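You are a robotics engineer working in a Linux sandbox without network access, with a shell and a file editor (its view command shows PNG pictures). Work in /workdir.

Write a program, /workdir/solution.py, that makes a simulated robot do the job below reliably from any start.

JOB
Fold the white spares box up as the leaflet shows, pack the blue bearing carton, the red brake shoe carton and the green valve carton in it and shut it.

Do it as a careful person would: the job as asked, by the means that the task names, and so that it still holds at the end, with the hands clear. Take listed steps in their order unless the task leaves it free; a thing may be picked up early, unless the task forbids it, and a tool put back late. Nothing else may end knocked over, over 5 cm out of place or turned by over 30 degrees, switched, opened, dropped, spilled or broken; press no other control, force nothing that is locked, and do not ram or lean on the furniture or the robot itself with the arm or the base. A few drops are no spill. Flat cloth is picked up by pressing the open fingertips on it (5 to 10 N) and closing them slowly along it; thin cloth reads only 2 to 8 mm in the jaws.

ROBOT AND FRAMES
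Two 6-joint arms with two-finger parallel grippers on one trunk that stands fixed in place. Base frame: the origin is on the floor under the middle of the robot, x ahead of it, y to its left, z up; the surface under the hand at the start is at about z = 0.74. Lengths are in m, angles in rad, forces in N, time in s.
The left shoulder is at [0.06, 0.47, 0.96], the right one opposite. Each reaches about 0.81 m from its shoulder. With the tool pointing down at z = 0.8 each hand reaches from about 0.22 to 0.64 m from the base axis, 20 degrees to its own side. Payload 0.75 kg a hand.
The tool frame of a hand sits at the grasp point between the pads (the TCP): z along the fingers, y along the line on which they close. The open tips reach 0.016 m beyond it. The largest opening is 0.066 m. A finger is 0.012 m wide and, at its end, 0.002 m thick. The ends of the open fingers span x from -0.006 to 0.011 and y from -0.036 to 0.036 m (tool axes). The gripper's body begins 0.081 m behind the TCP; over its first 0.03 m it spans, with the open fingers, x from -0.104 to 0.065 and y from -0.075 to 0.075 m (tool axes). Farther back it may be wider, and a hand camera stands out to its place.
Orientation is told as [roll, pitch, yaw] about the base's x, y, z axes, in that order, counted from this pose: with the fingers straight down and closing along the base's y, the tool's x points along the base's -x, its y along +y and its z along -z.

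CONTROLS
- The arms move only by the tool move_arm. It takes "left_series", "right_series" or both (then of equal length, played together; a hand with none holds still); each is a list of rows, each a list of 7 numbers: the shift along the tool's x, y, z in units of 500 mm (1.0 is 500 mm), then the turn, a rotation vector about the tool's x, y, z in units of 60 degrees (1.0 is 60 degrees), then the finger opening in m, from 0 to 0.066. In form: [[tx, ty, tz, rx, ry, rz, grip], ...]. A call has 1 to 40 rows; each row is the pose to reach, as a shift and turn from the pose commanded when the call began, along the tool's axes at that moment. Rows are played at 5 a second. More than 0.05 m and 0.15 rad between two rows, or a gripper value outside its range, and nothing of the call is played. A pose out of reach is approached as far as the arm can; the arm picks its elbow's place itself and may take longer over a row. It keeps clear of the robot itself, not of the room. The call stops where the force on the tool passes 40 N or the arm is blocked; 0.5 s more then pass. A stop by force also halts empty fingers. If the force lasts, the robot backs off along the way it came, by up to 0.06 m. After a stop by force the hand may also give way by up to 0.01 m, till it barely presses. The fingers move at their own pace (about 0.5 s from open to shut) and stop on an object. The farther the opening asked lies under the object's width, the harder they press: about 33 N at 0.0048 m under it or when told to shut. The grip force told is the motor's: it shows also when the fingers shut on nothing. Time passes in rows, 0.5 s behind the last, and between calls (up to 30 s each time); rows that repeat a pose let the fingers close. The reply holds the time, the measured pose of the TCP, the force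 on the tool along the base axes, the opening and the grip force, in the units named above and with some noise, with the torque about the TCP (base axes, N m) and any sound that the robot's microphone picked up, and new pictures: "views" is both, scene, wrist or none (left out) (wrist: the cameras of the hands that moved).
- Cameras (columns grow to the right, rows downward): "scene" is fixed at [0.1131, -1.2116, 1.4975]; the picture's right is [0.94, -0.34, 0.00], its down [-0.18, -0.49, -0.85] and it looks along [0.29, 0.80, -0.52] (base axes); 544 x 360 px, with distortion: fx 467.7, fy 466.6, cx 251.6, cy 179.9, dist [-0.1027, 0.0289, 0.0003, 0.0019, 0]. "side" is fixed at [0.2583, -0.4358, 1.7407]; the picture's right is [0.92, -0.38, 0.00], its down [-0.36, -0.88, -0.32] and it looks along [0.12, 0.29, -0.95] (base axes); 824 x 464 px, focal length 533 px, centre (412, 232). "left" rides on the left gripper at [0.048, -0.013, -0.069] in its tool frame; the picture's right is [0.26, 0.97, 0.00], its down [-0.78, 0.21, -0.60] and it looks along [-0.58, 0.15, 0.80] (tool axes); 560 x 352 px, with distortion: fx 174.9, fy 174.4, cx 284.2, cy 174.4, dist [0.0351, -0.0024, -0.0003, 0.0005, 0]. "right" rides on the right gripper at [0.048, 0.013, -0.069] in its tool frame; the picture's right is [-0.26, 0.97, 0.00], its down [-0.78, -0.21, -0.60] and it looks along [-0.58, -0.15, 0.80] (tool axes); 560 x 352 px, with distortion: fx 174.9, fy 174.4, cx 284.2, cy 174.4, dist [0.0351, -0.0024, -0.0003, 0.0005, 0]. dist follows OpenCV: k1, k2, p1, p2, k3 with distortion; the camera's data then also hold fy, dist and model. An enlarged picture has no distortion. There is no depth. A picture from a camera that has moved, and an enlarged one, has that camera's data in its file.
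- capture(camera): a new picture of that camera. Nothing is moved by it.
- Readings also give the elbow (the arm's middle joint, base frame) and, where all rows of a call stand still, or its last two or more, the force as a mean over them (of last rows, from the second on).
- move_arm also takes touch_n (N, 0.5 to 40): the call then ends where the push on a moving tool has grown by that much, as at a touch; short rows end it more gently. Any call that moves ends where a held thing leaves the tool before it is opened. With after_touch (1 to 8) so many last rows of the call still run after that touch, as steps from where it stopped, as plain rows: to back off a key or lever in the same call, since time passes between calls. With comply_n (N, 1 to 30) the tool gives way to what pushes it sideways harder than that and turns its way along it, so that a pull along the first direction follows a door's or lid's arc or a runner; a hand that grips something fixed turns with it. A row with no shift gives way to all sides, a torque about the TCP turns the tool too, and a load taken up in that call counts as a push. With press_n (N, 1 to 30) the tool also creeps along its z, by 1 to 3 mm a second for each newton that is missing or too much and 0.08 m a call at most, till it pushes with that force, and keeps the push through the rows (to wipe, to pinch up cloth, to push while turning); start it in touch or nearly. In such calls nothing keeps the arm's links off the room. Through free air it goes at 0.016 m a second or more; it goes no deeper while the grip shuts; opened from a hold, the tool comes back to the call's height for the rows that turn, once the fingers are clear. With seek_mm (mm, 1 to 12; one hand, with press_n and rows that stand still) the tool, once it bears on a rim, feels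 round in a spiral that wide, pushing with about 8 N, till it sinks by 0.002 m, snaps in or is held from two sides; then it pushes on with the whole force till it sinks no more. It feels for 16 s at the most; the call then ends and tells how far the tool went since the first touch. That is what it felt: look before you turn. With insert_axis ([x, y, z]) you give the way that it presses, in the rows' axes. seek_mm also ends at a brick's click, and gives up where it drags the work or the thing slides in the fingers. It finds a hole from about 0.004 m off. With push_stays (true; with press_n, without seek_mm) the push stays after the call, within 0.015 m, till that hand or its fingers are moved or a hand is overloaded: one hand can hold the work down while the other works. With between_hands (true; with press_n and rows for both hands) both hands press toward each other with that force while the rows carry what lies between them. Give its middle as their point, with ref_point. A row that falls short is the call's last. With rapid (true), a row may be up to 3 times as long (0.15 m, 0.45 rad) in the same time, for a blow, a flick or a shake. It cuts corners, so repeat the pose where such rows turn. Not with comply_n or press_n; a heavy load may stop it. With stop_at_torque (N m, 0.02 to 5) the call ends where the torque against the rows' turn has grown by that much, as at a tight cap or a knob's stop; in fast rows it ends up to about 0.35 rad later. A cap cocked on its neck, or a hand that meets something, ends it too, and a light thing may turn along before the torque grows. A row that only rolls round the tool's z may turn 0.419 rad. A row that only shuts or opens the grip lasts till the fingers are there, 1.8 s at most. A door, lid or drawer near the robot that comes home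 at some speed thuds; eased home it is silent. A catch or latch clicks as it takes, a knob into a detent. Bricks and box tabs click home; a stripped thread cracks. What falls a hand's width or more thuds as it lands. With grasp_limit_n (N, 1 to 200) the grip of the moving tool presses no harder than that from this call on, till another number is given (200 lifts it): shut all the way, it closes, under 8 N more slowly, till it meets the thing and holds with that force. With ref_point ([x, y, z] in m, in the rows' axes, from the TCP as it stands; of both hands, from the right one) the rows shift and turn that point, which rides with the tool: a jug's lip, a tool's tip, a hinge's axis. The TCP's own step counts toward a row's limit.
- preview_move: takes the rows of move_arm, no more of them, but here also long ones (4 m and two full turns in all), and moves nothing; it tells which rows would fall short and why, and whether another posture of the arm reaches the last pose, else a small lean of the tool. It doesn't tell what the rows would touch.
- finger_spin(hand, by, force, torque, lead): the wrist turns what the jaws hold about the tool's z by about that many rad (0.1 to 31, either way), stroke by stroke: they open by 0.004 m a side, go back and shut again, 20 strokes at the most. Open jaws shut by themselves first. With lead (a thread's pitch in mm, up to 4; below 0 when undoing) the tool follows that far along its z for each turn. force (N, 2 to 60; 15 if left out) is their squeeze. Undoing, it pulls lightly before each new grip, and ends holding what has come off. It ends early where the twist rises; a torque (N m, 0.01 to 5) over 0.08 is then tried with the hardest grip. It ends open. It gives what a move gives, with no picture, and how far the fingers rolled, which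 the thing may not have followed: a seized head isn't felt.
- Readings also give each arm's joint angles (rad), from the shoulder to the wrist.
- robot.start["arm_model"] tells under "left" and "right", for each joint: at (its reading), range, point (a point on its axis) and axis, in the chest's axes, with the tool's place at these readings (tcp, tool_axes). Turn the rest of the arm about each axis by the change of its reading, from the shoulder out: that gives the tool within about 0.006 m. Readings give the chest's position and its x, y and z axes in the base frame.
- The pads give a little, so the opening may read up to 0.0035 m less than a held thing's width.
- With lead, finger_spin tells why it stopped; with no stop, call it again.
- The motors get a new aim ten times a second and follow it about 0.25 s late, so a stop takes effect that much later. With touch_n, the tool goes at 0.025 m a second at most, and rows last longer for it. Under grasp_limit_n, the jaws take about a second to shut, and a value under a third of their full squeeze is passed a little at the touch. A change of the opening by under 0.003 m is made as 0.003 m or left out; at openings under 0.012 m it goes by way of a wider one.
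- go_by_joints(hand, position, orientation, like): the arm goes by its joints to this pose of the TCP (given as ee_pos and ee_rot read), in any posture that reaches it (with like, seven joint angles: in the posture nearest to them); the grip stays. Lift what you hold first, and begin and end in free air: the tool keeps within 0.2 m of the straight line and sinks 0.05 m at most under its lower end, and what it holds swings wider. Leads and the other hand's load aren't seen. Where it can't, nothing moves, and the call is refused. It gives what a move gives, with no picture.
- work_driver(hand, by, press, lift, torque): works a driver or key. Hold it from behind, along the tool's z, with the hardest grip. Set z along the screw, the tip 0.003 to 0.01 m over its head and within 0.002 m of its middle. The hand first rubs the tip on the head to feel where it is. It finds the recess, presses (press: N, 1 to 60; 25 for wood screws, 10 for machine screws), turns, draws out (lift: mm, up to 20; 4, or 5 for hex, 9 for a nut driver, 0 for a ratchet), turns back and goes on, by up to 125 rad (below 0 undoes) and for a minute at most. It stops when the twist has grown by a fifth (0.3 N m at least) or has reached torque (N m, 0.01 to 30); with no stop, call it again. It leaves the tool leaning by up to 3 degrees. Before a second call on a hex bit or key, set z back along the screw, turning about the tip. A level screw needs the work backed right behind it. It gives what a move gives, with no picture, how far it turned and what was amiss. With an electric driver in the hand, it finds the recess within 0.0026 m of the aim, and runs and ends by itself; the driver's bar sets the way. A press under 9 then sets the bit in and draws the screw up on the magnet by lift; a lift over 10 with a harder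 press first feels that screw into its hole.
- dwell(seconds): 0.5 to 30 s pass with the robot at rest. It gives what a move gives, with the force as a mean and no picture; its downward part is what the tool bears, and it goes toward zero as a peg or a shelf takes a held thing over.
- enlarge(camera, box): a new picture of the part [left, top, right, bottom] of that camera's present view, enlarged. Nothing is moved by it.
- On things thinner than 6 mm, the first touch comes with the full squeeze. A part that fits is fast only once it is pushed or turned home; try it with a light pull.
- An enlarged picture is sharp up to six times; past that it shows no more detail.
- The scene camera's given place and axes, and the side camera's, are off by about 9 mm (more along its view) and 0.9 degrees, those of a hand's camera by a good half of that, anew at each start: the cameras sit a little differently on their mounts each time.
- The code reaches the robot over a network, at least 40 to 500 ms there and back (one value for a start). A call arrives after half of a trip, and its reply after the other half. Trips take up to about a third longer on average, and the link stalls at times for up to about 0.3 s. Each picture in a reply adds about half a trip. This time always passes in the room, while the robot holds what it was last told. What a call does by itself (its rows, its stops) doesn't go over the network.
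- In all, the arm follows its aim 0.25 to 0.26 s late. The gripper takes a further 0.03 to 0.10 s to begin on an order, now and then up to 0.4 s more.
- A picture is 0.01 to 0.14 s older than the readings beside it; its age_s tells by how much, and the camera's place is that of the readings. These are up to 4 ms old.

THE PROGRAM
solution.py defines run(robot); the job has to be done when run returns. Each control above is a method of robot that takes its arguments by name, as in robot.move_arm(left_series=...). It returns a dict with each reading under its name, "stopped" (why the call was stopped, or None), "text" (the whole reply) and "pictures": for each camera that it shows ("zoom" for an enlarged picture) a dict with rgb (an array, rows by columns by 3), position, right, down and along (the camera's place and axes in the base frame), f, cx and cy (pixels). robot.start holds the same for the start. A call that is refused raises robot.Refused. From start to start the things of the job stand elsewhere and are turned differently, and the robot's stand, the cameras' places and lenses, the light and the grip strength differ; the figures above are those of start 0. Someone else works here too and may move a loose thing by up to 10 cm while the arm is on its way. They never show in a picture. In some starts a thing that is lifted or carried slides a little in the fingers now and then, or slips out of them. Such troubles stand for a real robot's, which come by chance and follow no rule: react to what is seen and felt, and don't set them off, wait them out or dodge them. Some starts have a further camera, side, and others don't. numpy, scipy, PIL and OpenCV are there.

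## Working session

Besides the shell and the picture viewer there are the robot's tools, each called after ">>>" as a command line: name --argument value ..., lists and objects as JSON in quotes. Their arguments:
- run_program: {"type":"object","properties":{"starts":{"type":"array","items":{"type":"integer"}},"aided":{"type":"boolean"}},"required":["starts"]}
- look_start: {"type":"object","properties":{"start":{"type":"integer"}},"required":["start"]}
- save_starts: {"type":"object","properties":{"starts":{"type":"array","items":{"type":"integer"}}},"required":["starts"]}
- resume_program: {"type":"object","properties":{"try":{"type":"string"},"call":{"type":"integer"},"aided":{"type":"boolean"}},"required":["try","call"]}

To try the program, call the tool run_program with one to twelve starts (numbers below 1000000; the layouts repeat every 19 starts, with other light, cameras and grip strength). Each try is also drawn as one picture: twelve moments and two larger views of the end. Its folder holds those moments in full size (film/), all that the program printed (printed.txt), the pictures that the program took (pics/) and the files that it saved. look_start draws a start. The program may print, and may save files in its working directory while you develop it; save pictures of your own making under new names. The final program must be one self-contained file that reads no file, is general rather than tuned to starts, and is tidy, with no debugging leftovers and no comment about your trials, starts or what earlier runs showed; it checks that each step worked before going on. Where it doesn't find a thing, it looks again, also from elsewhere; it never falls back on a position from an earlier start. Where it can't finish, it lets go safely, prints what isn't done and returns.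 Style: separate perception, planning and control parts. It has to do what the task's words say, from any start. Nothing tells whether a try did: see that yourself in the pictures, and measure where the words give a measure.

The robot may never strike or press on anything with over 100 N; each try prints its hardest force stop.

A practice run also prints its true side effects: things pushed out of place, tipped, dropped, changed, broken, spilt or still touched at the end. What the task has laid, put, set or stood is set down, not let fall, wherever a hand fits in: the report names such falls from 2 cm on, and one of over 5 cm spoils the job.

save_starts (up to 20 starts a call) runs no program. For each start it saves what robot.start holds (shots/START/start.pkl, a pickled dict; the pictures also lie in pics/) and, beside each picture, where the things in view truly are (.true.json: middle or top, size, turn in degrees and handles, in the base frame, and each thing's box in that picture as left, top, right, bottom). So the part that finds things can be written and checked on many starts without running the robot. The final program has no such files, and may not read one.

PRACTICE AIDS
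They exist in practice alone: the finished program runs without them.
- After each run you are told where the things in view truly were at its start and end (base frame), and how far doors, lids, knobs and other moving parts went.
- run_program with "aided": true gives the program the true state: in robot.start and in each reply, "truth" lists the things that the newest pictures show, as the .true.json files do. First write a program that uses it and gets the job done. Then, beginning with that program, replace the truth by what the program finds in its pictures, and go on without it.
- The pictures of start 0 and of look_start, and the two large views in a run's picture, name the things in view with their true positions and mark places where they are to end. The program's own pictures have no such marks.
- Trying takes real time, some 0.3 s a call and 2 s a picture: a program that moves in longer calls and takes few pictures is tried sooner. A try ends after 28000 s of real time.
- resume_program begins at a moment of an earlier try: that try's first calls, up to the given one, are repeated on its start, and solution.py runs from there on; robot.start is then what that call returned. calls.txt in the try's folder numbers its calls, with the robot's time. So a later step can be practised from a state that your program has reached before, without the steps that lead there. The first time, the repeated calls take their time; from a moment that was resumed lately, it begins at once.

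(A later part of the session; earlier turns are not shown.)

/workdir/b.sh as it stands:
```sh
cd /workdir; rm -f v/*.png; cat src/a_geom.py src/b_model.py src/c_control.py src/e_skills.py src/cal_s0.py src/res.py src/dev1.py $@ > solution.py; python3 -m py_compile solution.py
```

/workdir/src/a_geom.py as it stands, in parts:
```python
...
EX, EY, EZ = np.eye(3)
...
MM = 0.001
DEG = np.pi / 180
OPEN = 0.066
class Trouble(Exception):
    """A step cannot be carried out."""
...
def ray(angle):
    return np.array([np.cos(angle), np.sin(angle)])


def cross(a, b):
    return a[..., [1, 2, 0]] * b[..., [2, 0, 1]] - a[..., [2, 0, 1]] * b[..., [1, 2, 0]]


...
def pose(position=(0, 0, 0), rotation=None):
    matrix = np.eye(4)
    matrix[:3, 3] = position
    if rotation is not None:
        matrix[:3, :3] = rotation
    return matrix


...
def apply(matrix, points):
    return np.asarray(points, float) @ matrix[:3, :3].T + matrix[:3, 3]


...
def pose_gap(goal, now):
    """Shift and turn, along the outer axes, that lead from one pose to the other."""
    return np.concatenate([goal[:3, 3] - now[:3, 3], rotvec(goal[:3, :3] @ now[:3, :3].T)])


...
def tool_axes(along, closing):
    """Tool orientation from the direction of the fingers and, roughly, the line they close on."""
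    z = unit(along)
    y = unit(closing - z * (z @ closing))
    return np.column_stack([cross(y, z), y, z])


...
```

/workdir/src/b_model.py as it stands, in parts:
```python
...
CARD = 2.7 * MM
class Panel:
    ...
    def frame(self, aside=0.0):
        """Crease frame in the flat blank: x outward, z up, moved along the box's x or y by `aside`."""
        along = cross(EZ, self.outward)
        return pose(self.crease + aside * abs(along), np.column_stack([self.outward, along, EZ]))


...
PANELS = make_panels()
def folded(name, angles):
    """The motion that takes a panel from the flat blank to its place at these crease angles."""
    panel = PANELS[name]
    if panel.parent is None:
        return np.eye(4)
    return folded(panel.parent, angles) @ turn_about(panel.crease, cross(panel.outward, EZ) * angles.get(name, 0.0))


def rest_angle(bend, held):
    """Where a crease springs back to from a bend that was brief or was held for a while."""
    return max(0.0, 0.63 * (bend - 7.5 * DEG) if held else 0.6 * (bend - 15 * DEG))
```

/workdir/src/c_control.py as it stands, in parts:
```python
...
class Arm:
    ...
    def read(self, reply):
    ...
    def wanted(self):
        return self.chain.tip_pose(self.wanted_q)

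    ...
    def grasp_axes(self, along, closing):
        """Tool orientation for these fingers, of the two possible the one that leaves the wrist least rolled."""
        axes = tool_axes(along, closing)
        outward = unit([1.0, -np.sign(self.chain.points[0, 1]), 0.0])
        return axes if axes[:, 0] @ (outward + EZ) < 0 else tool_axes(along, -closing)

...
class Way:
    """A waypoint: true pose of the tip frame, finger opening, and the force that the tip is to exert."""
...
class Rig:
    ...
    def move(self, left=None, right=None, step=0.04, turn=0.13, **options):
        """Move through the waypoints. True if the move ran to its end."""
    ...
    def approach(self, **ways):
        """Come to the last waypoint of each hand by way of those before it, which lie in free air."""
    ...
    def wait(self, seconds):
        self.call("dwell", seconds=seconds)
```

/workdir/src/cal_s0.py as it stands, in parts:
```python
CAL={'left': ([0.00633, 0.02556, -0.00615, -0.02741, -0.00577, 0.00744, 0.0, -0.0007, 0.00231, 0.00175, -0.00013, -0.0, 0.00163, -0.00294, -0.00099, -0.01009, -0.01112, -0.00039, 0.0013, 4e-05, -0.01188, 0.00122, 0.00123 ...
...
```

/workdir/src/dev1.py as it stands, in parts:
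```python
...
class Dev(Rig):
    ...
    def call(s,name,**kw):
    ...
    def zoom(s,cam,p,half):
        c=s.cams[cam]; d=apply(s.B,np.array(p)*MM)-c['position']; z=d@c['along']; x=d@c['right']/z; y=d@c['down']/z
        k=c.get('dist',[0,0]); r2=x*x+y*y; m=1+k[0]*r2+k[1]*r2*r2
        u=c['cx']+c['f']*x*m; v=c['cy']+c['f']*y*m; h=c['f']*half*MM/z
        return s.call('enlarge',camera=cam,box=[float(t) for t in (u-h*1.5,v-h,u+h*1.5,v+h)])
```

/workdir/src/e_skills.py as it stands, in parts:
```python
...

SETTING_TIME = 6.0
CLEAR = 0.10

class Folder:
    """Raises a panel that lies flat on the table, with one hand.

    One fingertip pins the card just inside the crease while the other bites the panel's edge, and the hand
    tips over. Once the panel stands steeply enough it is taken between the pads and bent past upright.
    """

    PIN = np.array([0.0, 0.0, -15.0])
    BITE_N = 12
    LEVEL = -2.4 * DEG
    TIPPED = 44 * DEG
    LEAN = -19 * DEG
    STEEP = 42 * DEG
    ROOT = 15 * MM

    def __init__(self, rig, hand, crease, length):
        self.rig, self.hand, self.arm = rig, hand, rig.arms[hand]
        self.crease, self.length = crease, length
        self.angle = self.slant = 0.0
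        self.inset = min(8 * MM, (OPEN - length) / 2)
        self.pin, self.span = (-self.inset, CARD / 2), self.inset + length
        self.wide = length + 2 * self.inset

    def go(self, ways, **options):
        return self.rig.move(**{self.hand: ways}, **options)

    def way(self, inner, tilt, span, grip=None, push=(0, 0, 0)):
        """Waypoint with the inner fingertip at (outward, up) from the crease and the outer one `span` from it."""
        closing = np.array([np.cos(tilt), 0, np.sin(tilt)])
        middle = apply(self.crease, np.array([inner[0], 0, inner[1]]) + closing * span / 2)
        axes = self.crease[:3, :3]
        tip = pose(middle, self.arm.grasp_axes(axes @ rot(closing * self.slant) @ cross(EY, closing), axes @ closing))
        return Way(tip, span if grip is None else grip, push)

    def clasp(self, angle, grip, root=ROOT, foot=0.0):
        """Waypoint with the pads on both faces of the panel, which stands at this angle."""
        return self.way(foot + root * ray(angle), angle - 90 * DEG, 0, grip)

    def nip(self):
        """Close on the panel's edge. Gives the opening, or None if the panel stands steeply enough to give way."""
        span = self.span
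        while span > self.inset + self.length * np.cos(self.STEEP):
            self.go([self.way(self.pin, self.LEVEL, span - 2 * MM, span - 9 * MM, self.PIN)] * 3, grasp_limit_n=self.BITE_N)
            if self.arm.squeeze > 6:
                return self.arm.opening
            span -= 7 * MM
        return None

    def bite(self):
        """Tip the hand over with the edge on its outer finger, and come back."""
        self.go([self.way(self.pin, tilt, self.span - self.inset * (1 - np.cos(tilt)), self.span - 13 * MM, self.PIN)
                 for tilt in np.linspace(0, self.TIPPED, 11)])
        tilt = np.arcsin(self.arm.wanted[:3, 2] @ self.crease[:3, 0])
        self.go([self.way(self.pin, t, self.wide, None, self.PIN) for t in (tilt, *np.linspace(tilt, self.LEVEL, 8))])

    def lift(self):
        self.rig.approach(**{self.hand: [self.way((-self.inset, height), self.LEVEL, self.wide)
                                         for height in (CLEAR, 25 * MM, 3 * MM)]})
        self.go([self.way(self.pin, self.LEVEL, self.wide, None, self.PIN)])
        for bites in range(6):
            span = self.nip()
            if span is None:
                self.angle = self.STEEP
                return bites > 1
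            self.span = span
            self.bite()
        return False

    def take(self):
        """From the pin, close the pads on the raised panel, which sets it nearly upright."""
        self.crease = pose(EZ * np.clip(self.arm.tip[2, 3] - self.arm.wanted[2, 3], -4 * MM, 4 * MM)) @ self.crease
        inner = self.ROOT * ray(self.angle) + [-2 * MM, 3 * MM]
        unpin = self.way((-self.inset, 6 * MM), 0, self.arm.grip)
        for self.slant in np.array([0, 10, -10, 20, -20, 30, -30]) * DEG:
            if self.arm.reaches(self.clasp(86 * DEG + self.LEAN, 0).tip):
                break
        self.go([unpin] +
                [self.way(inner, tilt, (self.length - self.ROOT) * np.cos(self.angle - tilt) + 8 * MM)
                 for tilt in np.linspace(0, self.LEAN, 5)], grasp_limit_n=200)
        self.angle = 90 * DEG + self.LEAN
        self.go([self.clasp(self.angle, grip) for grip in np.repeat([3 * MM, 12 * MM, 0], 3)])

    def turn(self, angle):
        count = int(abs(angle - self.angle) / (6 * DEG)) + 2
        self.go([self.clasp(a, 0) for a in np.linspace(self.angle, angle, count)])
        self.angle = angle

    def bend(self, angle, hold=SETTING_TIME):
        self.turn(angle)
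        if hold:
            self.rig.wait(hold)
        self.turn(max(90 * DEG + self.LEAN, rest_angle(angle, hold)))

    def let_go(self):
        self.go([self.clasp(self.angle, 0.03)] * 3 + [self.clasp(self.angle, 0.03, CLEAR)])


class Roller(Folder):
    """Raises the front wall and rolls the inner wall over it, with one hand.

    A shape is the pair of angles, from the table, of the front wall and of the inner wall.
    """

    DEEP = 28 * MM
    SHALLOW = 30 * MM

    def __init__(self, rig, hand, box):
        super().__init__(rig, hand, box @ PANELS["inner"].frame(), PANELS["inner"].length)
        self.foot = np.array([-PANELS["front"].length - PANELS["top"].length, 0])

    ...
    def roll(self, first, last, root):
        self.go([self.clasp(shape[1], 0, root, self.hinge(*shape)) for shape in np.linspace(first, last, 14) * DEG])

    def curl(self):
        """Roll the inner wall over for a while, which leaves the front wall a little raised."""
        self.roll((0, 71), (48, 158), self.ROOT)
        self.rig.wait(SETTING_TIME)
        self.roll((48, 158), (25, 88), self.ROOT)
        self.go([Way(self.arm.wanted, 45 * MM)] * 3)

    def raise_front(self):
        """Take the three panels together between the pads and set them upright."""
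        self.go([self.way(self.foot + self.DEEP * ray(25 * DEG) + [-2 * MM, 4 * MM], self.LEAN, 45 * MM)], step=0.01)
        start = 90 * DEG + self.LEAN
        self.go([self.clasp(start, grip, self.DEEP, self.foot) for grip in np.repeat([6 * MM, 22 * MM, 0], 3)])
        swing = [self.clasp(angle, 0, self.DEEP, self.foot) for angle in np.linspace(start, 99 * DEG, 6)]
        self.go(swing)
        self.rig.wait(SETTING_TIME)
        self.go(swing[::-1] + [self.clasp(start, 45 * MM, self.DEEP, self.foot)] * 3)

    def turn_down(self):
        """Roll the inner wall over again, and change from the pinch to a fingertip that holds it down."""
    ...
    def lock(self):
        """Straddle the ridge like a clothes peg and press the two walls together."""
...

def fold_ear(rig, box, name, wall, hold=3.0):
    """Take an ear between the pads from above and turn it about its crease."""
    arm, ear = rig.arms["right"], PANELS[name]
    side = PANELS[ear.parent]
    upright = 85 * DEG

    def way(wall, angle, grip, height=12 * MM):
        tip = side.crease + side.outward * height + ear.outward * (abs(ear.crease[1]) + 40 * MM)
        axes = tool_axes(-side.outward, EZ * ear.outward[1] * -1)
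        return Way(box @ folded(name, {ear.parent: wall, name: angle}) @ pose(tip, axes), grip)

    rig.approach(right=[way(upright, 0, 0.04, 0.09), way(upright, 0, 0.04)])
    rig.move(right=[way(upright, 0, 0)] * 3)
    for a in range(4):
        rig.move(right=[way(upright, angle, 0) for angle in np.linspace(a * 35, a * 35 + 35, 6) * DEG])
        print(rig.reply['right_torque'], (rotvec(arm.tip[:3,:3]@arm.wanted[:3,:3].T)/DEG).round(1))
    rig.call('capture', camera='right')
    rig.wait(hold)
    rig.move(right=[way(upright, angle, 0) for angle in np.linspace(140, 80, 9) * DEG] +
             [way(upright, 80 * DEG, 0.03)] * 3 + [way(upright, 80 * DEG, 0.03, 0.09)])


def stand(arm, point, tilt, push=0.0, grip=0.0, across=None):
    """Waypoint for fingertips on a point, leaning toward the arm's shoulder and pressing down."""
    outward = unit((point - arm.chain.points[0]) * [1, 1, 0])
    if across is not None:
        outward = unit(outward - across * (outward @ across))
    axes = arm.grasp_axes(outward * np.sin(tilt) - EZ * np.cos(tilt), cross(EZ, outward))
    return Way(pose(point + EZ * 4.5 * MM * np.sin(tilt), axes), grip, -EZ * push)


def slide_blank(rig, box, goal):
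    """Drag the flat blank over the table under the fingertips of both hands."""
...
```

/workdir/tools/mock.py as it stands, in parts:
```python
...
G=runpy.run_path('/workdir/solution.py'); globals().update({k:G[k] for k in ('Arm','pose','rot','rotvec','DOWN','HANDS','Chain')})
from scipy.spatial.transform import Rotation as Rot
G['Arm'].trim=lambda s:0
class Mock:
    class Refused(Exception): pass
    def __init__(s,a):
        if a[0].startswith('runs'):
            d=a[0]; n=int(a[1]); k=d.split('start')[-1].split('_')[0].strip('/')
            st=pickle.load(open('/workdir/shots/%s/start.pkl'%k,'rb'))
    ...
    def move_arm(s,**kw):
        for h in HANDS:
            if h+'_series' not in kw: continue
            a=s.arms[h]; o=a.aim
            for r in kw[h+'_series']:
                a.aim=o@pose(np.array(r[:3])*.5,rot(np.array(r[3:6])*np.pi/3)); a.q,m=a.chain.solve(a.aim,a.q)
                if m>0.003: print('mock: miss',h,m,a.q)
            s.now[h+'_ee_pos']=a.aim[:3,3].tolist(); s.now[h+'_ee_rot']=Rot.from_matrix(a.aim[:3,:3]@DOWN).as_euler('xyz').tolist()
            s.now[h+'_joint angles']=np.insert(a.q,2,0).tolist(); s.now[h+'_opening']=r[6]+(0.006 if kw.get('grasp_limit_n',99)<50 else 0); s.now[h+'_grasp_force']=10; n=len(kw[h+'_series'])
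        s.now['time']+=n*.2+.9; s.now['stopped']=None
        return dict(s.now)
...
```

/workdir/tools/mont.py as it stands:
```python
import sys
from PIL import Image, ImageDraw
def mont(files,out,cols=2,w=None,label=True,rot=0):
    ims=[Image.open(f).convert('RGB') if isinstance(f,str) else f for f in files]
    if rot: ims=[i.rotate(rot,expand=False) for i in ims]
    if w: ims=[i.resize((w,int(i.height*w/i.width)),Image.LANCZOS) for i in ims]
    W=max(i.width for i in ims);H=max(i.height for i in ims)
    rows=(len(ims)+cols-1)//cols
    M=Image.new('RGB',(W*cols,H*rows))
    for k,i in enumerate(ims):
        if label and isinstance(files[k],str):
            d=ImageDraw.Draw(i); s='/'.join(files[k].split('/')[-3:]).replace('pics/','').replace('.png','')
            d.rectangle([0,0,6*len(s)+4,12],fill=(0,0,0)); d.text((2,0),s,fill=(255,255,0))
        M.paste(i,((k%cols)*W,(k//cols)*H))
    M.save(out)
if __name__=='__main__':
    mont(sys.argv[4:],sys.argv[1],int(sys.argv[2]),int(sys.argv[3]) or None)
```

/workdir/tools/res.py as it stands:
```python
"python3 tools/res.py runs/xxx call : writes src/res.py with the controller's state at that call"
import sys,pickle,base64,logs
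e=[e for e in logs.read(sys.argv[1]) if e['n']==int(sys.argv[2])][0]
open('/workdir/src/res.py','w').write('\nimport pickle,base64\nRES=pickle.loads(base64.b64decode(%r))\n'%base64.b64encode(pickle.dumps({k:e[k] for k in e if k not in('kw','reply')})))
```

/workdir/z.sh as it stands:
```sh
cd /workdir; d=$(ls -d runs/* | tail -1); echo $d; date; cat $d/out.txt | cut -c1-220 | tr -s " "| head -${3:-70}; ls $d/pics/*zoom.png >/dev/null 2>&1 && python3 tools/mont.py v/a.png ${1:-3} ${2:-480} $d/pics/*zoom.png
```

View /workdir/v/a.png

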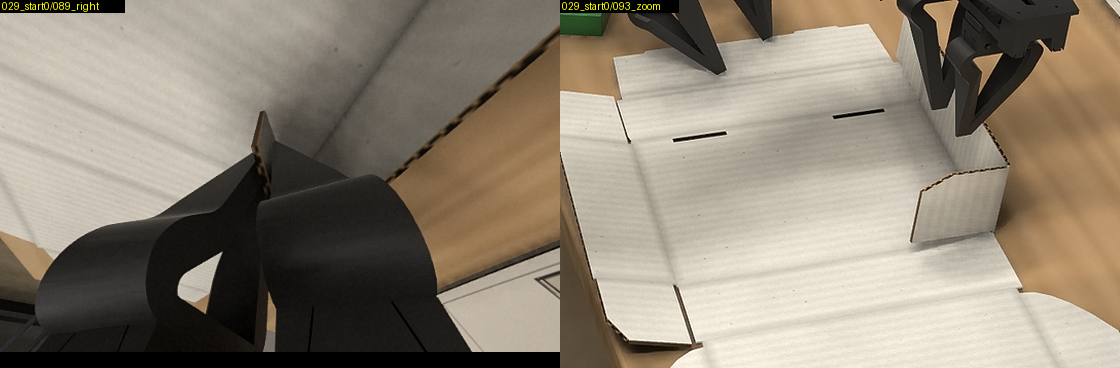

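```bash
cd /workdir && python3 - <<'E'
s=open('src/e_skills.py').read()
a=s.index('class Folder:'); b=s.index('class Roller(')
s=s[:a]+'''class Folder:
    """Raises a panel that lies flat on the table, with one hand.

    One fingertip pins the card just inside the crease while the other bites the panel's edge, and the hand
    tips over. Once the edge stays high enough the panel is taken between the pads and bent past upright.
    Points are (outward, up) from the crease.
    """

    PIN = np.array([0.0, 0.0, -17.0])
    BITE_N = 12
    LEVEL = -2.4 * DEG
    TIPPED = 44 * DEG
    RAISED = 19 * DEG
    TAKEN = 80 * DEG
    ROOT = 15 * MM

    def __init__(self, rig, box, name, aside=0.0):
        self.rig, self.arm, self.box = rig, rig.arms["right"], box
        self.name, self.aside, self.length = name, aside, PANELS[name].length
        self.inset = min(8 * MM, (OPEN - self.length) / 2)
        self.wide = self.length + 2 * self.inset
        self.crease = box.pose @ PANELS[name].frame(aside)

    def go(self, ways, **options):
        return self.rig.move(right=ways, **options)

    def look(self):
        self.box.look("right")
        self.crease = self.box.pose @ PANELS[self.name].frame(self.aside)

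    def way(self, inner, tilt, span, grip=None, push=(0, 0, 0)):
        """Waypoint with the inner fingertip at this point and the outer one `span` from it."""
        closing = np.array([np.cos(tilt), 0, np.sin(tilt)])
        middle = apply(self.crease, np.array([inner[0], 0, inner[1]]) + closing * span / 2)
        axes = self.crease[:3, :3]
        tip = pose(middle, self.arm.grasp_axes(axes @ cross(EY, closing), axes @ closing))
        return Way(tip, span if grip is None else grip, push)

    def clasp(self, angle, grip, root=ROOT, foot=0.0):
        """Waypoint with the pads on both faces of the panel, which stands at this angle."""
        return self.way(foot + root * ray(angle), angle - 90 * DEG, 0, grip)

    def hover(self, height=0.05):
        return self.way((-self.inset, height), self.LEVEL, self.wide)

    def bite(self):
        pin = np.array([-self.inset, CARD / 2])
        span = self.inset + self.length * np.cos(self.box.angles[self.name])
        self.go([self.hover(0.02), self.hover(3 * MM), self.way(pin, self.LEVEL, self.wide, None, self.PIN)], step=0.008)
        self.go([self.way(pin, self.LEVEL, span, span - 10 * MM, self.PIN)] * 3, grasp_limit_n=self.BITE_N)
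        if self.arm.squeeze > 4:
            span = self.arm.opening
            self.go([self.way(pin, tilt, span - self.inset * (1 - np.cos(tilt)), span - 12 * MM, self.PIN)
                     for tilt in np.linspace(0, self.TIPPED, 8)])
        tilt = np.arcsin(self.arm.wanted[:3, 2] @ self.crease[:3, 0])
        self.go([self.way(pin + [0, 3 * MM], tilt, self.arm.opening, self.arm.opening + 4 * MM)] +
                [self.way(pin + [0, 5 * MM], tilt, span) for span in np.linspace(self.arm.opening, self.wide, 4)[1:]] +
                [self.way(pin + [-0.01, 0.04], tilt, self.wide), self.hover()], grasp_limit_n=200)

    def lift(self):
        self.rig.approach(right=[self.hover(CLEAR), self.hover()])
        for _ in range(7):
            self.look()
            if self.box.angles[self.name] > self.RAISED:
                return
            self.bite()
        raise Trouble(f"the {self.name} does not come up")

    def close_on(self, foot, length, angle, depth):
        """Close the jaws so that the edge stays `depth` up the outer pad and the inner fingertip levers the panel up."""
        along, closing = ray(self.TAKEN), ray(self.TAKEN - 90 * DEG)

        def way(span, slack=0.0, above=0.0):
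            edge = foot + length * ray(self.TAKEN - np.arctan2(span, depth))
            return self.way(edge + (above - depth) * along - span * closing, self.TAKEN - 90 * DEG, span, span + slack)

        span = depth * np.tan(self.TAKEN - angle)
        self.go([way(span, 14 * MM, depth + 5 * MM), way(span, 14 * MM)], step=0.01)
        self.go([way(s, CARD) for s in np.arange(span, 3 * MM, -3.5 * MM)] + [way(0)] * 2)

    def take(self):
        angle = min(self.box.angles[self.name], self.TAKEN)
        self.close_on(0, self.length, angle, min(self.length * np.sin(angle) - MM, self.length - self.ROOT))
        self.go([Way(self.arm.wanted, 13 * MM)] + [self.clasp(self.TAKEN, grip) for grip in (13 * MM, 13 * MM, 0, 0)], step=0.006)

    def sweep(self, first, last):
        return [self.clasp(angle, 0) for angle in np.linspace(first, last, int(abs(last - first) / (6 * DEG)) + 2)]

    def bend(self, angle, hold=SETTING_TIME):
        self.go(self.sweep(self.TAKEN, angle))
        if hold:
            self.rig.wait(hold)
        rest = max(self.TAKEN, rest_angle(angle, hold))
        self.go(self.sweep(angle, rest) + [self.clasp(rest, 0.04)] * 2 + [self.clasp(rest, 0.04, CLEAR)])


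'''+s[b:]
s=s.replace('''    def __init__(self, rig, hand, box):
        super().__init__(rig, hand, box @ PANELS["inner"].frame(), PANELS["inner"].length)''','''    def __init__(self, rig, box):
        super().__init__(rig, box, "inner")''')
s=s.replace("self.roll((0, 71)","self.roll((0, 80)")
a=s.index("        self.go([self.way(self.foot + self.DEEP"); b=s.index("        swing = [")
s=s[:a]+'''        self.look()
        start = self.TAKEN
        self.close_on(self.foot, 0.056, self.box.angles["front"] + 3 * DEG, 0.025)
        self.go([self.clasp(start, grip, self.DEEP, self.foot) for grip in (16 * MM, 16 * MM, 0, 0)])
'''+s[b:]
a=s.index('def fold_ear('); b=s.index('def stand(')
s=s[:a]+'''def fold_ear(rig, box, name):
    """Take an ear between the pads from above and turn it about its crease."""
    ear = PANELS[name]
    side = PANELS[ear.parent]

    def way(angle, grip, height=12 * MM):
        tip = side.crease + side.outward * height + ear.outward * (abs(ear.crease[1]) + 42 * MM)
        axes = tool_axes(-side.outward, -EZ * ear.outward[1])
        return Way(box.pose @ folded(name, {ear.parent: 85 * DEG, name: angle * DEG}) @ pose(tip, axes), grip)

    rig.approach(right=[way(80, 0.04, CLEAR), way(0, 0.04, CLEAR), way(0, 0.04, 0.07)])
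    box.look("right")
    rig.move(right=[way(0, 0.04), way(0, 0), way(0, 0)] + [way(angle, 0) for angle in range(0, 141, 7)], step=0.015)
    rig.wait(SETTING_TIME)
    rig.move(right=[way(angle, 0) for angle in range(140, 83, -7)] + [way(84, 0.03)] * 2 + [way(84, 0.03, CLEAR)])


'''+s[b:]
s=s.replace("SETTING_TIME = 6.0","SETTING_TIME = 4.0")
open('src/e_skills.py','w').write(s)
s=open('src/dev1.py').read()
s+='''class TBox:
    def __init__(s,b): s.b=b; s.sync()
    def sync(s): s.pose=s.b.B.copy(); s.angles={n:s.b.ang.get(n,0.0) for n in PANELS}
    def look(s,hand): s.b.call('capture',camera=hand); s.sync()
'''
open('src/dev1.py','w').write(s)
E
cat > exp/e12.py <<'E'
def run(robot):
    b=Dev(robot,CAL); GOAL=pose([0.41,-0.235,0.74])
    for k in range(3):
        B=b.B; b.B=GOAL; slide_blank(b,B,GOAL)
        g=pose_gap(GOAL,b.B)
        if np.linalg.norm(g[:3])<0.008 and abs(g[5])<3*DEG: break
    b.move(left=[stand(b.arms['left'],apply(b.B,[0,0.3,0.15]),35*DEG)])
    box=TBox(b)
    for name in ('near side','far side'):
        f=Folder(b,box,name,-0.03); f.lift(); f.take(); f.bend(138*DEG)
    L=b.arms['left']
    for side,X in (('far',-0.03),('near',0.06)):
        box.look('right'); B=box.pose
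        w=lambda h,p: stand(L,apply(B,[X,0.166,h]),48*DEG,p,0.055)
        b.approach(left=[w(0.03,0),w(CARD,0)]); b.move(left=[w(0,15)])
        for end in ('front','back')[::1 if side=='far' else -1]: fold_ear(b,box,f'{side} {end} ear')
        b.move(left=[w(0,0),w(0.03,0)])
    b.move(left=[stand(L,apply(B,[0,0.45,0.25]),15*DEG)])
    f=Roller(b,box); f.lift(); f.take(); f.curl()
    b.zoom('scene',[0,60,20],100)
    f.raise_front()
    b.zoom('scene',[0,60,20],100)
    f.turn_down()
    b.zoom('scene',[0,60,20],100)
    f.lock()
    b.zoom('scene',[0,60,20],100)
E
sh b.sh exp/e12.py; cat >> tools/mock_patch.txt <<'E'
E
python3 - <<'E'
s=open('/workdir/tools/mock.py').read()
s=s.replace("G['Arm'].trim=lambda s:0\n","""G['Arm'].trim=lambda s:0
if 'TBox' in G:
    _bite=G['Folder'].bite
    def bite(s): _bite(s); s.rig.ang[s.name]=0.42; s.rig.ang['front']=0.42
    G['Folder'].bite=bite
""")
open('/workdir/tools/mock.py','w').write(s)
E
rm tools/mock_patch.txt; sed -i 's/GOAL)\n//' exp/e12.py; python3 tools/mock.py 0
```

```text
mock: miss left 0.0030275765505989286 [ 0.9110588   0.91319741  1.27815059 -3.05433    -0.11048156  3.05433   ]
mock: miss left 0.0030066841276622193 [ 0.91104665  0.88348097  1.29616875 -3.05433    -0.11051797  3.05433   ]
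mock: miss left 0.005431205268672756 [ 0.89217414  0.76884996  1.41066228 -3.05433    -0.16836013  3.05433   ]
mock: miss left 0.0075797401886059015 [ 0.87132193  0.66220155  1.50226118 -3.05433    -0.24113657  3.05433   ]
mock: miss left 0.00955126161512352 [ 0.84838658  0.56224702  1.57467475 -3.05433    -0.32655732  3.05433   ]
mock: miss left 0.011136348207806205 [ 0.82322401  0.46854035  1.63017947 -3.05433    -0.42279317  3.05433   ]
mock: miss left 0.012440493901400534 [ 0.79569963  0.38109321  1.67039586 -3.05433    -0.52805505  3.05433   ]
mock: miss left 0.013332087437882844 [ 0.76568653  0.30027808  1.69646621 -3.05433    -0.64092511  3.05433   ]
mock: miss left 0.014078884629323028 [ 0.73306872  0.22657802  1.70940268 -3.05433    -0.75985459  3.05433   ]
mock: miss left 0.015481146433091607 [ 0.6977457   0.16043484  1.71017729 -3.05433    -0.88322032  3.05433   ]
mock: miss left 0.01766404910115254 [ 0.65962889  0.10233265  1.68151957 -3.05433    -1.00979472  3.05433   ]
mock: miss left 0.019345169881886337 [ 0.61866984  0.0528358   1.66006565 -3.05433    -1.13859094  3.05433   ]
mock ok 223.89999999999995
```

```bash
cd /workdir && sed -i 's/48\*DEG,p,0.055/36*DEG,p,0.055/' exp/e12.py && sed -i "s/if m>0.003: print('mock: miss',h,m,a.q)/if m>0.003 or abs(a.q[4])<0.2: print('mock: miss',h,round(m,4),a.q.round(2),round(s.now['time']))/" tools/mock.py && sh b.sh exp/e12.py; python3 tools/mock.py 0 | tail -8
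```

```text
mock ok 223.89999999999995
```

>>> run_program --starts '[0]' --aided true

```text
start 0: the program ran to its end; ended at 335 s after 127 calls; force stops 1, the hardest at 40 N; side effects: spares inner is still touched; picture: runs/030_start0/film.png
truly, at the start (base frame, m): white spares box middle [0.474, -0.168, 0.741], turned 163.0 degrees; blue bearing carton middle [0.361, 0.139, 0.749], turned 21.0 degrees; white spares box inside top [0.473, -0.17, 0.743], turned 163.0 degrees; red brake shoe carton middle [0.565, 0.133, 0.749], turned 143.0 degrees; green valve carton middle [0.342, 0.055, 0.749], turned 156.0 degrees; grey hip guide middle [0.385, 0.272, 0.781], turned -90.0 degrees; white spares box right back ear middle [0.32, -0.233, 0.741], turned to 0.0 degrees (shut 90.0, open 0.0); white spares box right side middle [0.352, -0.13, 0.741], turned to 0.0 degrees (shut 90.0, open 0.0); white spares box back wall middle [0.442, -0.272, 0.741], turned to -0.0 degrees (shut 90.0, open 0.0); white spares box right lid wing middle [0.298, -0.338, 0.741], turned to 0.0 degrees (shut 90.0, open 0.0); white spares box right front ear middle [0.383, -0.028, 0.741], turned to -0.0 degrees (shut 90.0, open 0.0); white spares box lid middle [0.412, -0.37, 0.741], turned to 0.0 degrees (shut 90.0, open 0.0); green foam cell middle [0.36, 0.345, 0.768], turned -88.0 degrees; white spares box front wall middle [0.506, -0.065, 0.741], turned to -0.0 degrees (shut 90.0, open 0.0); grey hip guide middle [0.53, 0.272, 0.781], turned -90.0 degrees; yellow foam cell middle [0.443, 0.345, 0.762], turned -88.0 degrees
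truly, at the end (base frame, m): white spares box middle [0.4, -0.317, 0.742], turned 176.0 degrees; blue bearing carton middle [0.361, 0.139, 0.749], turned 21.0 degrees; white spares box inside top [0.4, -0.318, 0.743], turned 176.0 degrees; red brake shoe carton middle [0.565, 0.133, 0.749], turned 143.0 degrees; green valve carton middle [0.342, 0.055, 0.749], turned 156.0 degrees; white spares box inner wall middle [0.41, -0.176, 0.768], turned to 85.6 degrees (shut 90.0, open 0.0); white spares box wall top middle [0.41, -0.179, 0.742], turned to 5.1 degrees (shut 90.0, open 0.0); white spares box front wall middle [0.408, -0.208, 0.741], turned to -0.1 degrees (shut 90.0, open 0.0); white spares box left front ear middle [0.483, -0.238, 0.772], turned to 78.8 degrees (shut 90.0, open 0.0); white spares box right front ear middle [0.329, -0.228, 0.773], turned to 80.3 degrees (shut 90.0, open 0.0); white spares box left side middle [0.506, -0.324, 0.768], turned to 80.4 degrees (shut 90.0, open 0.0); white spares box right side middle [0.295, -0.309, 0.768], turned to 80.0 degrees (shut 90.0, open 0.0); white spares box right back ear middle [0.317, -0.394, 0.773], turned to 80.0 degrees (shut 90.0, open 0.0); white spares box left back ear middle [0.472, -0.405, 0.772], turned to 78.7 degrees (shut 90.0, open 0.0); grey hip guide middle [0.385, 0.272, 0.781], turned -90.0 degrees; white spares box back wall middle [0.393, -0.425, 0.742], turned to 0.0 degrees (shut 90.0, open 0.0)
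truly, parts that move: white spares box right back ear turns from 90 (shut) to 0 (open) degrees: 0 at the start, -4.9 to 139.6 on the way, 80 at the end; white spares box right side turns from 90 (shut) to 0 (open) degrees: 0 at the start, 0 to 137.9 on the way, 80 at the end; white spares box back wall turns from 90 (shut) to 0 (open) degrees: -0 at the start, -0.3 to 4.6 on the way, 0 at the end; white spares box right lid wing turns from 90 (shut) to 0 (open) degrees: 0 at the start, 0 to 0.2 on the way, 0.2 at the end; white spares box right front ear turns from 90 (shut) to 0 (open) degrees: -0 at the start, -4.8 to 140 on the way, 80.3 at the end; white spares box lid turns from 90 (shut) to 0 (open) degrees: 0 at the start, -0.3 to 0.2 on the way, 0 at the end; white spares box front wall turns from 90 (shut) to 0 (open) degrees: -0 at the start, -1.8 to 9.4 on the way, -0.1 at the end; white spares box inner wall turns from 90 (shut) to 0 (open) degrees: -0 at the start, -0 to 126.3 on the way, 85.6 at the end
```

```bash
cd /workdir && sh z.sh 2 520 140 | tail -n +12
```

```text
10 t19 l(-8 160 30) e(-2 -1 -3) g0.0/26 r(3 -113 31) e(3 2 1) g0.0/25 box 0.413 -0.231 -1.1
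11 t21 l(-1 300 152) e(-1 -0 -0) g0.0/26
12 t24 r(-123 -29 99) e(4 0 -1) g66.1/0 box 0.413 -0.231 -1.0
13 t27 r(-126 -30 49) e(2 -0 -1) g66.1/0
15 t30 r(-127 -33 -1) e(-0 -3 -2) g66.1/0 box 0.413 -0.231 -1.1
16 t32 r(-124 -33 -0) e(0 -3 -2) g58.0/10
17 t35 r(-112 -34 18) e(4 -2 -4) g44.8/0 box 0.414 -0.230 -1.4 ns 10
18 t39 r(-129 -33 50) e(2 0 -0) g66.1/0 box 0.417 -0.229 -1.5
20 t43 r(-125 -31 -1) e(2 -1 -2) g66.1/0
21 t44 r(-122 -31 -0) e(1 -1 -2) g59.6/10 box 0.416 -0.229 -1.4
22 t47 r(-112 -31 21) e(3 -1 -2) g53.8/10 box 0.417 -0.228 -1.5 ns 63
23 t51 r(-129 -33 50) e(2 -1 0) g66.1/0 box 0.420 -0.227 -2.0 ns 30
25 t54 r(-123 -30 6) e(5 0 1) g44.0/0 box 0.420 -0.227 -1.9
26 t57 r(-126 -30 20) e(-12 0 -8) g16.5/1 box 0.427 -0.228 -2.2 tilt 1 ns 43 STOP row 6 (right hand): the held thing left the tool; the commanded pose is now the
27 t60 r(-116 -29 23) e(7 6 6) g7.6/22 box 0.440 -0.224 -2.5 ns 61
28 t63 r(-82 -30 18) e(6 4 7) g1.7/33 box 0.417 -0.223 -1.6 nbe -1 ns 137 nfe -1
29 t68 box 0.416 -0.223 -1.7 nbe -5 nfe -5
30 t72 r(-115 -35 100) e(-0 0 -1) g40.0/0 box 0.420 -0.224 -2.9 nbe -1 ns 80 nfe -1
31 t74 r(127 -31 98) e(-1 -0 -2) g66.1/0 box 0.420 -0.224 -2.8
32 t77 r(128 -31 48) e(-0 0 -2) g66.1/0
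34 t81 r(125 -30 -2) e(-2 0 -4) g65.5/0
35 t82 r(124 -29 -2) e(0 -0 -3) g61.6/10 box 0.421 -0.224 -3.1
36 t85 r(115 -28 18) e(-4 -0 -6) g48.4/0 box 0.417 -0.225 -3.5 fs 13
37 t89 r(131 -27 48) e(-0 -0 -2) g65.8/0 box 0.416 -0.225 -3.5
39 t93 r(126 -30 -2) e(-1 -0 -4) g65.8/0
40 t94 r(123 -30 -2) e(-1 -1 -3) g58.8/10 box 0.415 -0.225 -3.6
41 t97 r(121 -29 18) e(-1 -2 -4) g47.9/10 box 0.409 -0.226 -4.5 fs 59
42 t101 r(137 -25 47) e(-0 1 -3) g66.1/0 box 0.407 -0.226 -4.5 fs 26
44 t104 r(128 -29 2) e(-1 1 -4) g44.0/0
45 t106 r(108 -29 27) e(-2 2 -4) g2.0/32 box 0.403 -0.225 -4.6 fs 78
46 t110 r(126 -28 20) e(1 2 3) g12.3/32 box 0.386 -0.224 -4.2 ns 79 fs 49
47 t114 r(88 -29 14) e(1 4 3) g2.0/33 box 0.412 -0.221 -6.1 fbe -3 ffe -3 fs 137
48 t118 fbe -5 ffe -5
49 t123 r(108 -33 97) e(-1 -0 -3) g39.8/0 box 0.412 -0.226 -3.6 fbe -1 ffe -1 fs 80
51 t126 l(-34 166 29) e(-4 0 -3) g55.2/0
52 t127 l(-33 165 5) e(-2 -1 -1) g55.2/0 box 0.413 -0.227 -3.7
53 t129 l(-33 166 4) e(-1 -2 2) g55.2/0 box 0.413 -0.228 -3.9
54 t135 r(105 120 92) e(-3 -3 -9) g39.8/0
55 t136 r(110 127 108) e(1 4 7) g39.8/0
56 t138 r(104 125 68) e(-1 2 -3) g39.8/0
58 t146 r(75 47 14) e(-2 1 -2) g2.0/33 box 0.412 -0.228 -4.1 front -2 inner 1 ffe 137 fs 84
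59 t151 box 0.412 -0.228 -3.9
60 t155 r(71 82 103) e(2 -1 -1) g29.7/0 ffe 80 fs 80
61 t159 r(110 -119 99) e(-1 1 -2) g39.8/0
62 t161 r(108 -120 70) e(-1 -0 -1) g39.8/0
64 t168 r(77 -48 15) e(0 -3 -1) g2.0/33 box 0.411 -0.228 -4.4 front 0 fbe 137 fs 82
65 t173 box 0.412 -0.228 -4.4
66 t177 r(69 -81 103) e(-1 1 -2) g29.7/0 box 0.411 -0.228 -4.4 fbe 80 fs 81
67 t179 l(-36 170 29) e(-3 -0 -4) g55.2/0 box 0.412 -0.230 -4.4
69 t181 l(59 168 30) e(-1 2 -3) g55.2/0
70 t183 l(60 166 5) e(1 -1 -1) g55.2/0 box 0.412 -0.230 -4.5
71 t185 l(61 164 4) e(0 -2 1) g55.2/0 box 0.412 -0.230 -4.2
72 t189 r(-109 -120 101) e(1 0 -0) g39.8/0
73 t190 r(-109 -119 70) e(-1 1 -1) g39.8/0
75 t198 r(-73 -44 16) e(2 3 0) g1.7/33 box 0.412 -0.229 -4.5 nbe 139 ns 84
77 t207 r(-68 -83 105) e(-0 1 1) g29.7/0 nbe 81 ns 80
78 t211 r(-109 119 101) e(2 -1 -0) g39.8/0
79 t213 r(-107 116 69) e(1 -3 -2) g39.8/0
81 t220 r(-76 49 15) e(-1 3 -1) g1.7/33 ns 84 nfe 140
82 t225 front -2
83 t229 r(-67 83 103) e(2 0 -2) g29.7/0 ns 80 nfe 81
84 t231 l(59 167 29) e(-1 0 -4) g55.2/0 box 0.412 -0.230 -4.5 front -0
85 t234 l(-2 452 249) e(-1 2 -3) g0.0/25
86 t236 r(-0 164 98) e(0 -3 -2) g65.8/0
87 t238 r(0 166 48) e(1 -1 -2) g65.8/0
89 t242 r(-2 165 -2) e(-2 -2 -3) g65.5/0
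90 t244 r(-1 163 -2) e(-3 -1 -3) g58.2/10 box 0.412 -0.232 -4.0
91 t248 r(-1 158 20) e(-4 0 -2) g52.1/10 box 0.412 -0.234 -3.5 inner 37 top 13
92 t252 r(2 173 48) e(-1 1 -2) g65.5/0 box 0.412 -0.237 -3.5 inner 13 top 3
94 t256 r(-1 165 -2) e(-1 -1 -3) g65.0/0
95 t257 r(-1 161 -2) e(-3 -1 -3) g56.3/9 box 0.411 -0.237 -3.3
96 t260 r(-1 156 18) e(-4 0 -3) g47.9/11 box 0.410 -0.240 -2.5 inner 57 top 10
97 t264 r(3 174 48) e(-1 0 -2) g66.1/0 box 0.410 -0.244 -2.8 inner 25 top 4
99 t267 r(0 167 3) e(0 -2 -2) g43.1/0
100 t270 r(1 152 29) e(-1 1 -2) g5.0/4 box 0.407 -0.249 -2.8 front 4 inner 51 top 13
101 t274 r(2 162 19) e(-1 0 3) g10.6/29 box 0.407 -0.261 -2.9 front -0 inner 48 top 5
102 t277 r(2 115 52) e(-2 2 -1) g2.0/33 box 0.406 -0.255 -2.7 tilt 7 back 4 front 9 inner 125 top 16
103 t282 box 0.405 -0.255 -2.5 tilt 7 inner 126 top 15
104 t286 r(3 142 43) e(-1 -0 -1) g1.7/33 box 0.405 -0.253 -3.1 tilt 3 back 2 front 2 inner 76 top 6
105 t288 r(4 142 43) e(0 -1 -1) g44.8/0 box 0.405 -0.253 -3.3 back 0 front 0 inner 73
108 t292 r(1 112 3) e(0 4 13) g64.1/0 box 0.403 -0.279 -3.1
109 t294 r(1 112 4) e(0 -2 -28) g65.0/0 STOP row 7 (right hand): the force on the tool passed its limit at 40 N (the reading
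110 t296 r(-1 144 28) e(-3 -2 -1) g1.7/33 box 0.399 -0.312 -3.5 tilt 2 back 1 nfe 80 inner 72 ffe 79
111 t298 r(-1 139 28) e(-2 -0 -1) g1.7/33 box 0.400 -0.315 -3.4 tilt 2 front 2 inner 88
113 t306 r(-2 145 30) e(0 2 1) g45.1/0 box 0.401 -0.309 -4.2 front 1 inner 73
115 t310 r(-4 171 82) e(-2 0 1) g0.0/26
116 t313 r(-2 121 72) e(-0 3 2) g0.0/26 box 0.401 -0.309 -4.1 back 0
117 t315 r(-2 120 53) e(-1 4 3) g35.6/0
118 t318 r(-3 111 45) e(-1 2 2) g35.6/0
119 t320 r(-1 108 55) e(-0 2 0) g35.6/0
120 t322 r(-1 125 54) e(0 1 1) g0.0/26
122 t326 r(-3 150 48) e(-1 1 -0) g50.1/0 box 0.401 -0.309 -4.2
123 t328 r(-3 136 34) e(-2 2 -1) g27.4/0 box 0.401 -0.316 -3.9 inner 74
124 t330 r(-2 140 28) e(-2 0 -1) g20.2/0 box 0.401 -0.320 -3.7 inner 73
125 t332 r(-2 148 23) e(-1 0 -1) g10.1/0 box 0.400 -0.321 -3.7
126 t334 r(-2 142 23) e(-2 -0 -2) g1.7/32 box 0.400 -0.317 -3.7 nbe 80 inner 86 top 5 fbe 79
```

View /workdir/v/a.png

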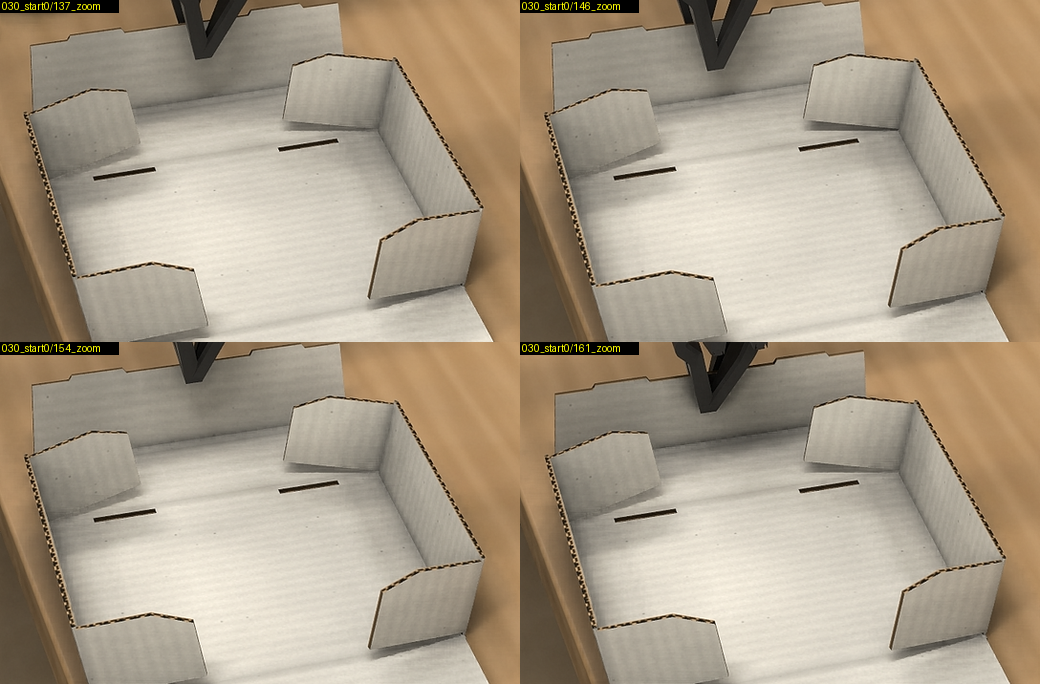

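```bash
cd /workdir && python3 - <<'E'
s=open('src/e_skills.py').read()
a=s.index('    def bite(self):'); b=s.index('def fold_ear(')
s=s[:a]+'''    def reach(self):
        """How far outward of the crease the edge stands."""
        return self.length * np.cos(self.box.angles[self.name])

    def bite(self, least=0.0, hold=0.0):
        def pin(tilt):
            return np.array([0, CARD / 2]) - self.inset * ray(tilt if self.inset < 0 else 0)

        span = self.inset + self.reach()
        self.go([self.hover(0.02), self.hover(3 * MM), self.way(pin(0), self.LEVEL, self.wide, None, self.PIN)], step=0.008)
        self.go([self.way(pin(0), self.LEVEL, span, max(least, span - 10 * MM), self.PIN)] * 3, grasp_limit_n=self.BITE_N)
        span = self.arm.opening
        self.go([self.way(pin(tilt), tilt, span - max(self.inset, 0) * (1 - np.cos(tilt)), max(least, span - 12 * MM), self.PIN)
                 for tilt in np.linspace(0, self.TIPPED, 8)])
        if hold:
            self.rig.wait(hold)
        tilt = np.arcsin(self.arm.wanted[:3, 2] @ self.crease[:3, 0])
        self.go([self.way(pin(tilt) + [0, 3 * MM], tilt, self.arm.opening, self.arm.opening + 4 * MM)] +
                [self.way(pin(tilt) + [0, 5 * MM], tilt, span) for span in np.linspace(self.arm.opening, OPEN, 4)[1:]] +
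                [self.way(pin(tilt) + self.AWAY, tilt, OPEN), self.hover()], grasp_limit_n=200)

    def lift(self):
        self.rig.approach(right=[self.hover(CLEAR), self.hover()])
        for _ in range(7):
            self.look()
            if self.box.angles[self.name] > self.RAISED:
                return
            self.bite()
        raise Trouble(f"the {self.name} does not come up")

    def take(self):
        """Close the jaws so that the edge stays put on the outer pad while the inner fingertip levers the panel up."""
        angle = min(self.box.angles[self.name], self.TAKEN)
        depth = min(self.length * np.sin(angle) - MM, self.length - self.ROOT)
        along, closing = ray(self.TAKEN), ray(self.TAKEN - 90 * DEG)

        def way(span, grip, above=0.0):
            edge = self.length * ray(self.TAKEN - np.arctan2(span, depth))
            return self.way(edge + (above - depth) * along - span * closing, self.TAKEN - 90 * DEG, span, grip)

        span = depth * np.tan(self.TAKEN - angle)
        self.go([way(span, span + 14 * MM, depth + 5 * MM), way(span, span + 14 * MM)], step=0.01)
        self.go([way(span, span + CARD)] + [way(s, 0) for s in np.linspace(span, 0, 4)[1:]] + [way(0, 0)])
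        self.root = self.length - depth

    def sweep(self, first, last):
        return [self.clasp(angle, 0, self.root) for angle in np.linspace(first, last, int(abs(last - first) / (6 * DEG)) + 2)]

    def bend(self, angle, hold=SETTING_TIME):
        self.go(self.sweep(self.TAKEN, angle))
        if hold:
            self.rig.wait(hold)
        rest = max(self.TAKEN, rest_angle(angle, hold))
        self.go(self.sweep(angle, rest) + [self.clasp(rest, 0.04, self.root)] * 2 + [self.clasp(rest, 0.04, CLEAR)])


class Roller(Folder):
    """Raises the front wall, at whose rim the inner wall stands up, and rolls that over the ears."""

    AWAY = (-0.045, 0.06)

    def __init__(self, rig, box):
        super().__init__(rig, box, "front")
        self.length += PANELS["top"].length + CARD / 2
        self.wide = OPEN
        self.inset = -7 * MM

    def hover(self, height=0.095):
        return super().hover(height)

    def lift(self):
        self.rig.approach(right=[self.hover(0.11), self.hover()])
        for _ in range(4):
            self.look()
            angle = self.box.angles["front"]
            if angle > 50 * DEG:
                return
            self.inset = 4 * MM if angle > 15 * DEG else -7 * MM
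            self.go([self.hover()])
            self.bite(39 * MM, SETTING_TIME)

    def lock(self):
        """Straddle the ridge like a clothes peg and press the two walls together."""
        self.look()
        ridge = self.reach()
        ways = [self.way((ridge - span * MM, height * MM), 0, span * MM) for span, height in
                ((46, 100), (44, 70), (43, 55), (42, 47), (39, 41), (35, 35), (30, 29), (24, 24), (17, 20), (10, 18))]
        self.go(ways[:3], step=0.01)
        for way in ways[3:]:
            self.go([way] * 2)
        self.go([Way(self.arm.wanted, 0, -10 * EZ)] * 3)


'''+s[b:]
s=s.replace("    ROOT = 15 * MM\n","    ROOT = 15 * MM\n    AWAY = (-0.01, 0.04)\n")
s=s.replace('''    def clasp(self, angle, grip, root=ROOT, foot=0.0):''','''    def clasp(self, angle, grip, root):''').replace("self.way(foot + root * ray(angle)","self.way(root * ray(angle)")
open('src/e_skills.py','w').write(s)
E
cat > exp/e13.py <<'E'
def run(robot):
    b=Dev(robot,CAL); box=TBox(b)
    f=Folder(b,box,'inner'); f.look(); f.take(); f.bend(142*DEG)
    f=Roller(b,box); f.lift()
    b.zoom('scene',[0,60,20],100)
    f.lock()
    b.zoom('scene',[0,60,20],100)
E
python3 tools/res.py runs/030_start0 97; sh b.sh exp/e13.py && python3 tools/mock.py runs/030_start0 97
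```

```text
104 t276 r(0 121 117) e(0 -0 7) g66.0/10
105 t278 r(-2 119 89) e(-2 -3 -6) g66.0/10
107 t279 r(-2 119 89) e(-2 -3 -6) g66.0/10

  File "/workdir/solution.py", line 637, in run
    f=Roller(b,box); f.lift()
  File "/workdir/solution.py", line 517, in lift
    self.bite(39 * MM, SETTING_TIME)
TypeError: bite() takes 1 positional argument but 3 were given
```

```bash
cd /workdir && sed -i "s/    def bite(s): .*/    def bite(s,*a): _bite(s,*a); s.rig.ang[s.name]=s.rig.ang.get(s.name,0)*.7+0.45/" tools/mock.py && python3 tools/mock.py runs/030_start0 97
```

```text
mock ok 68.80000000000018
```

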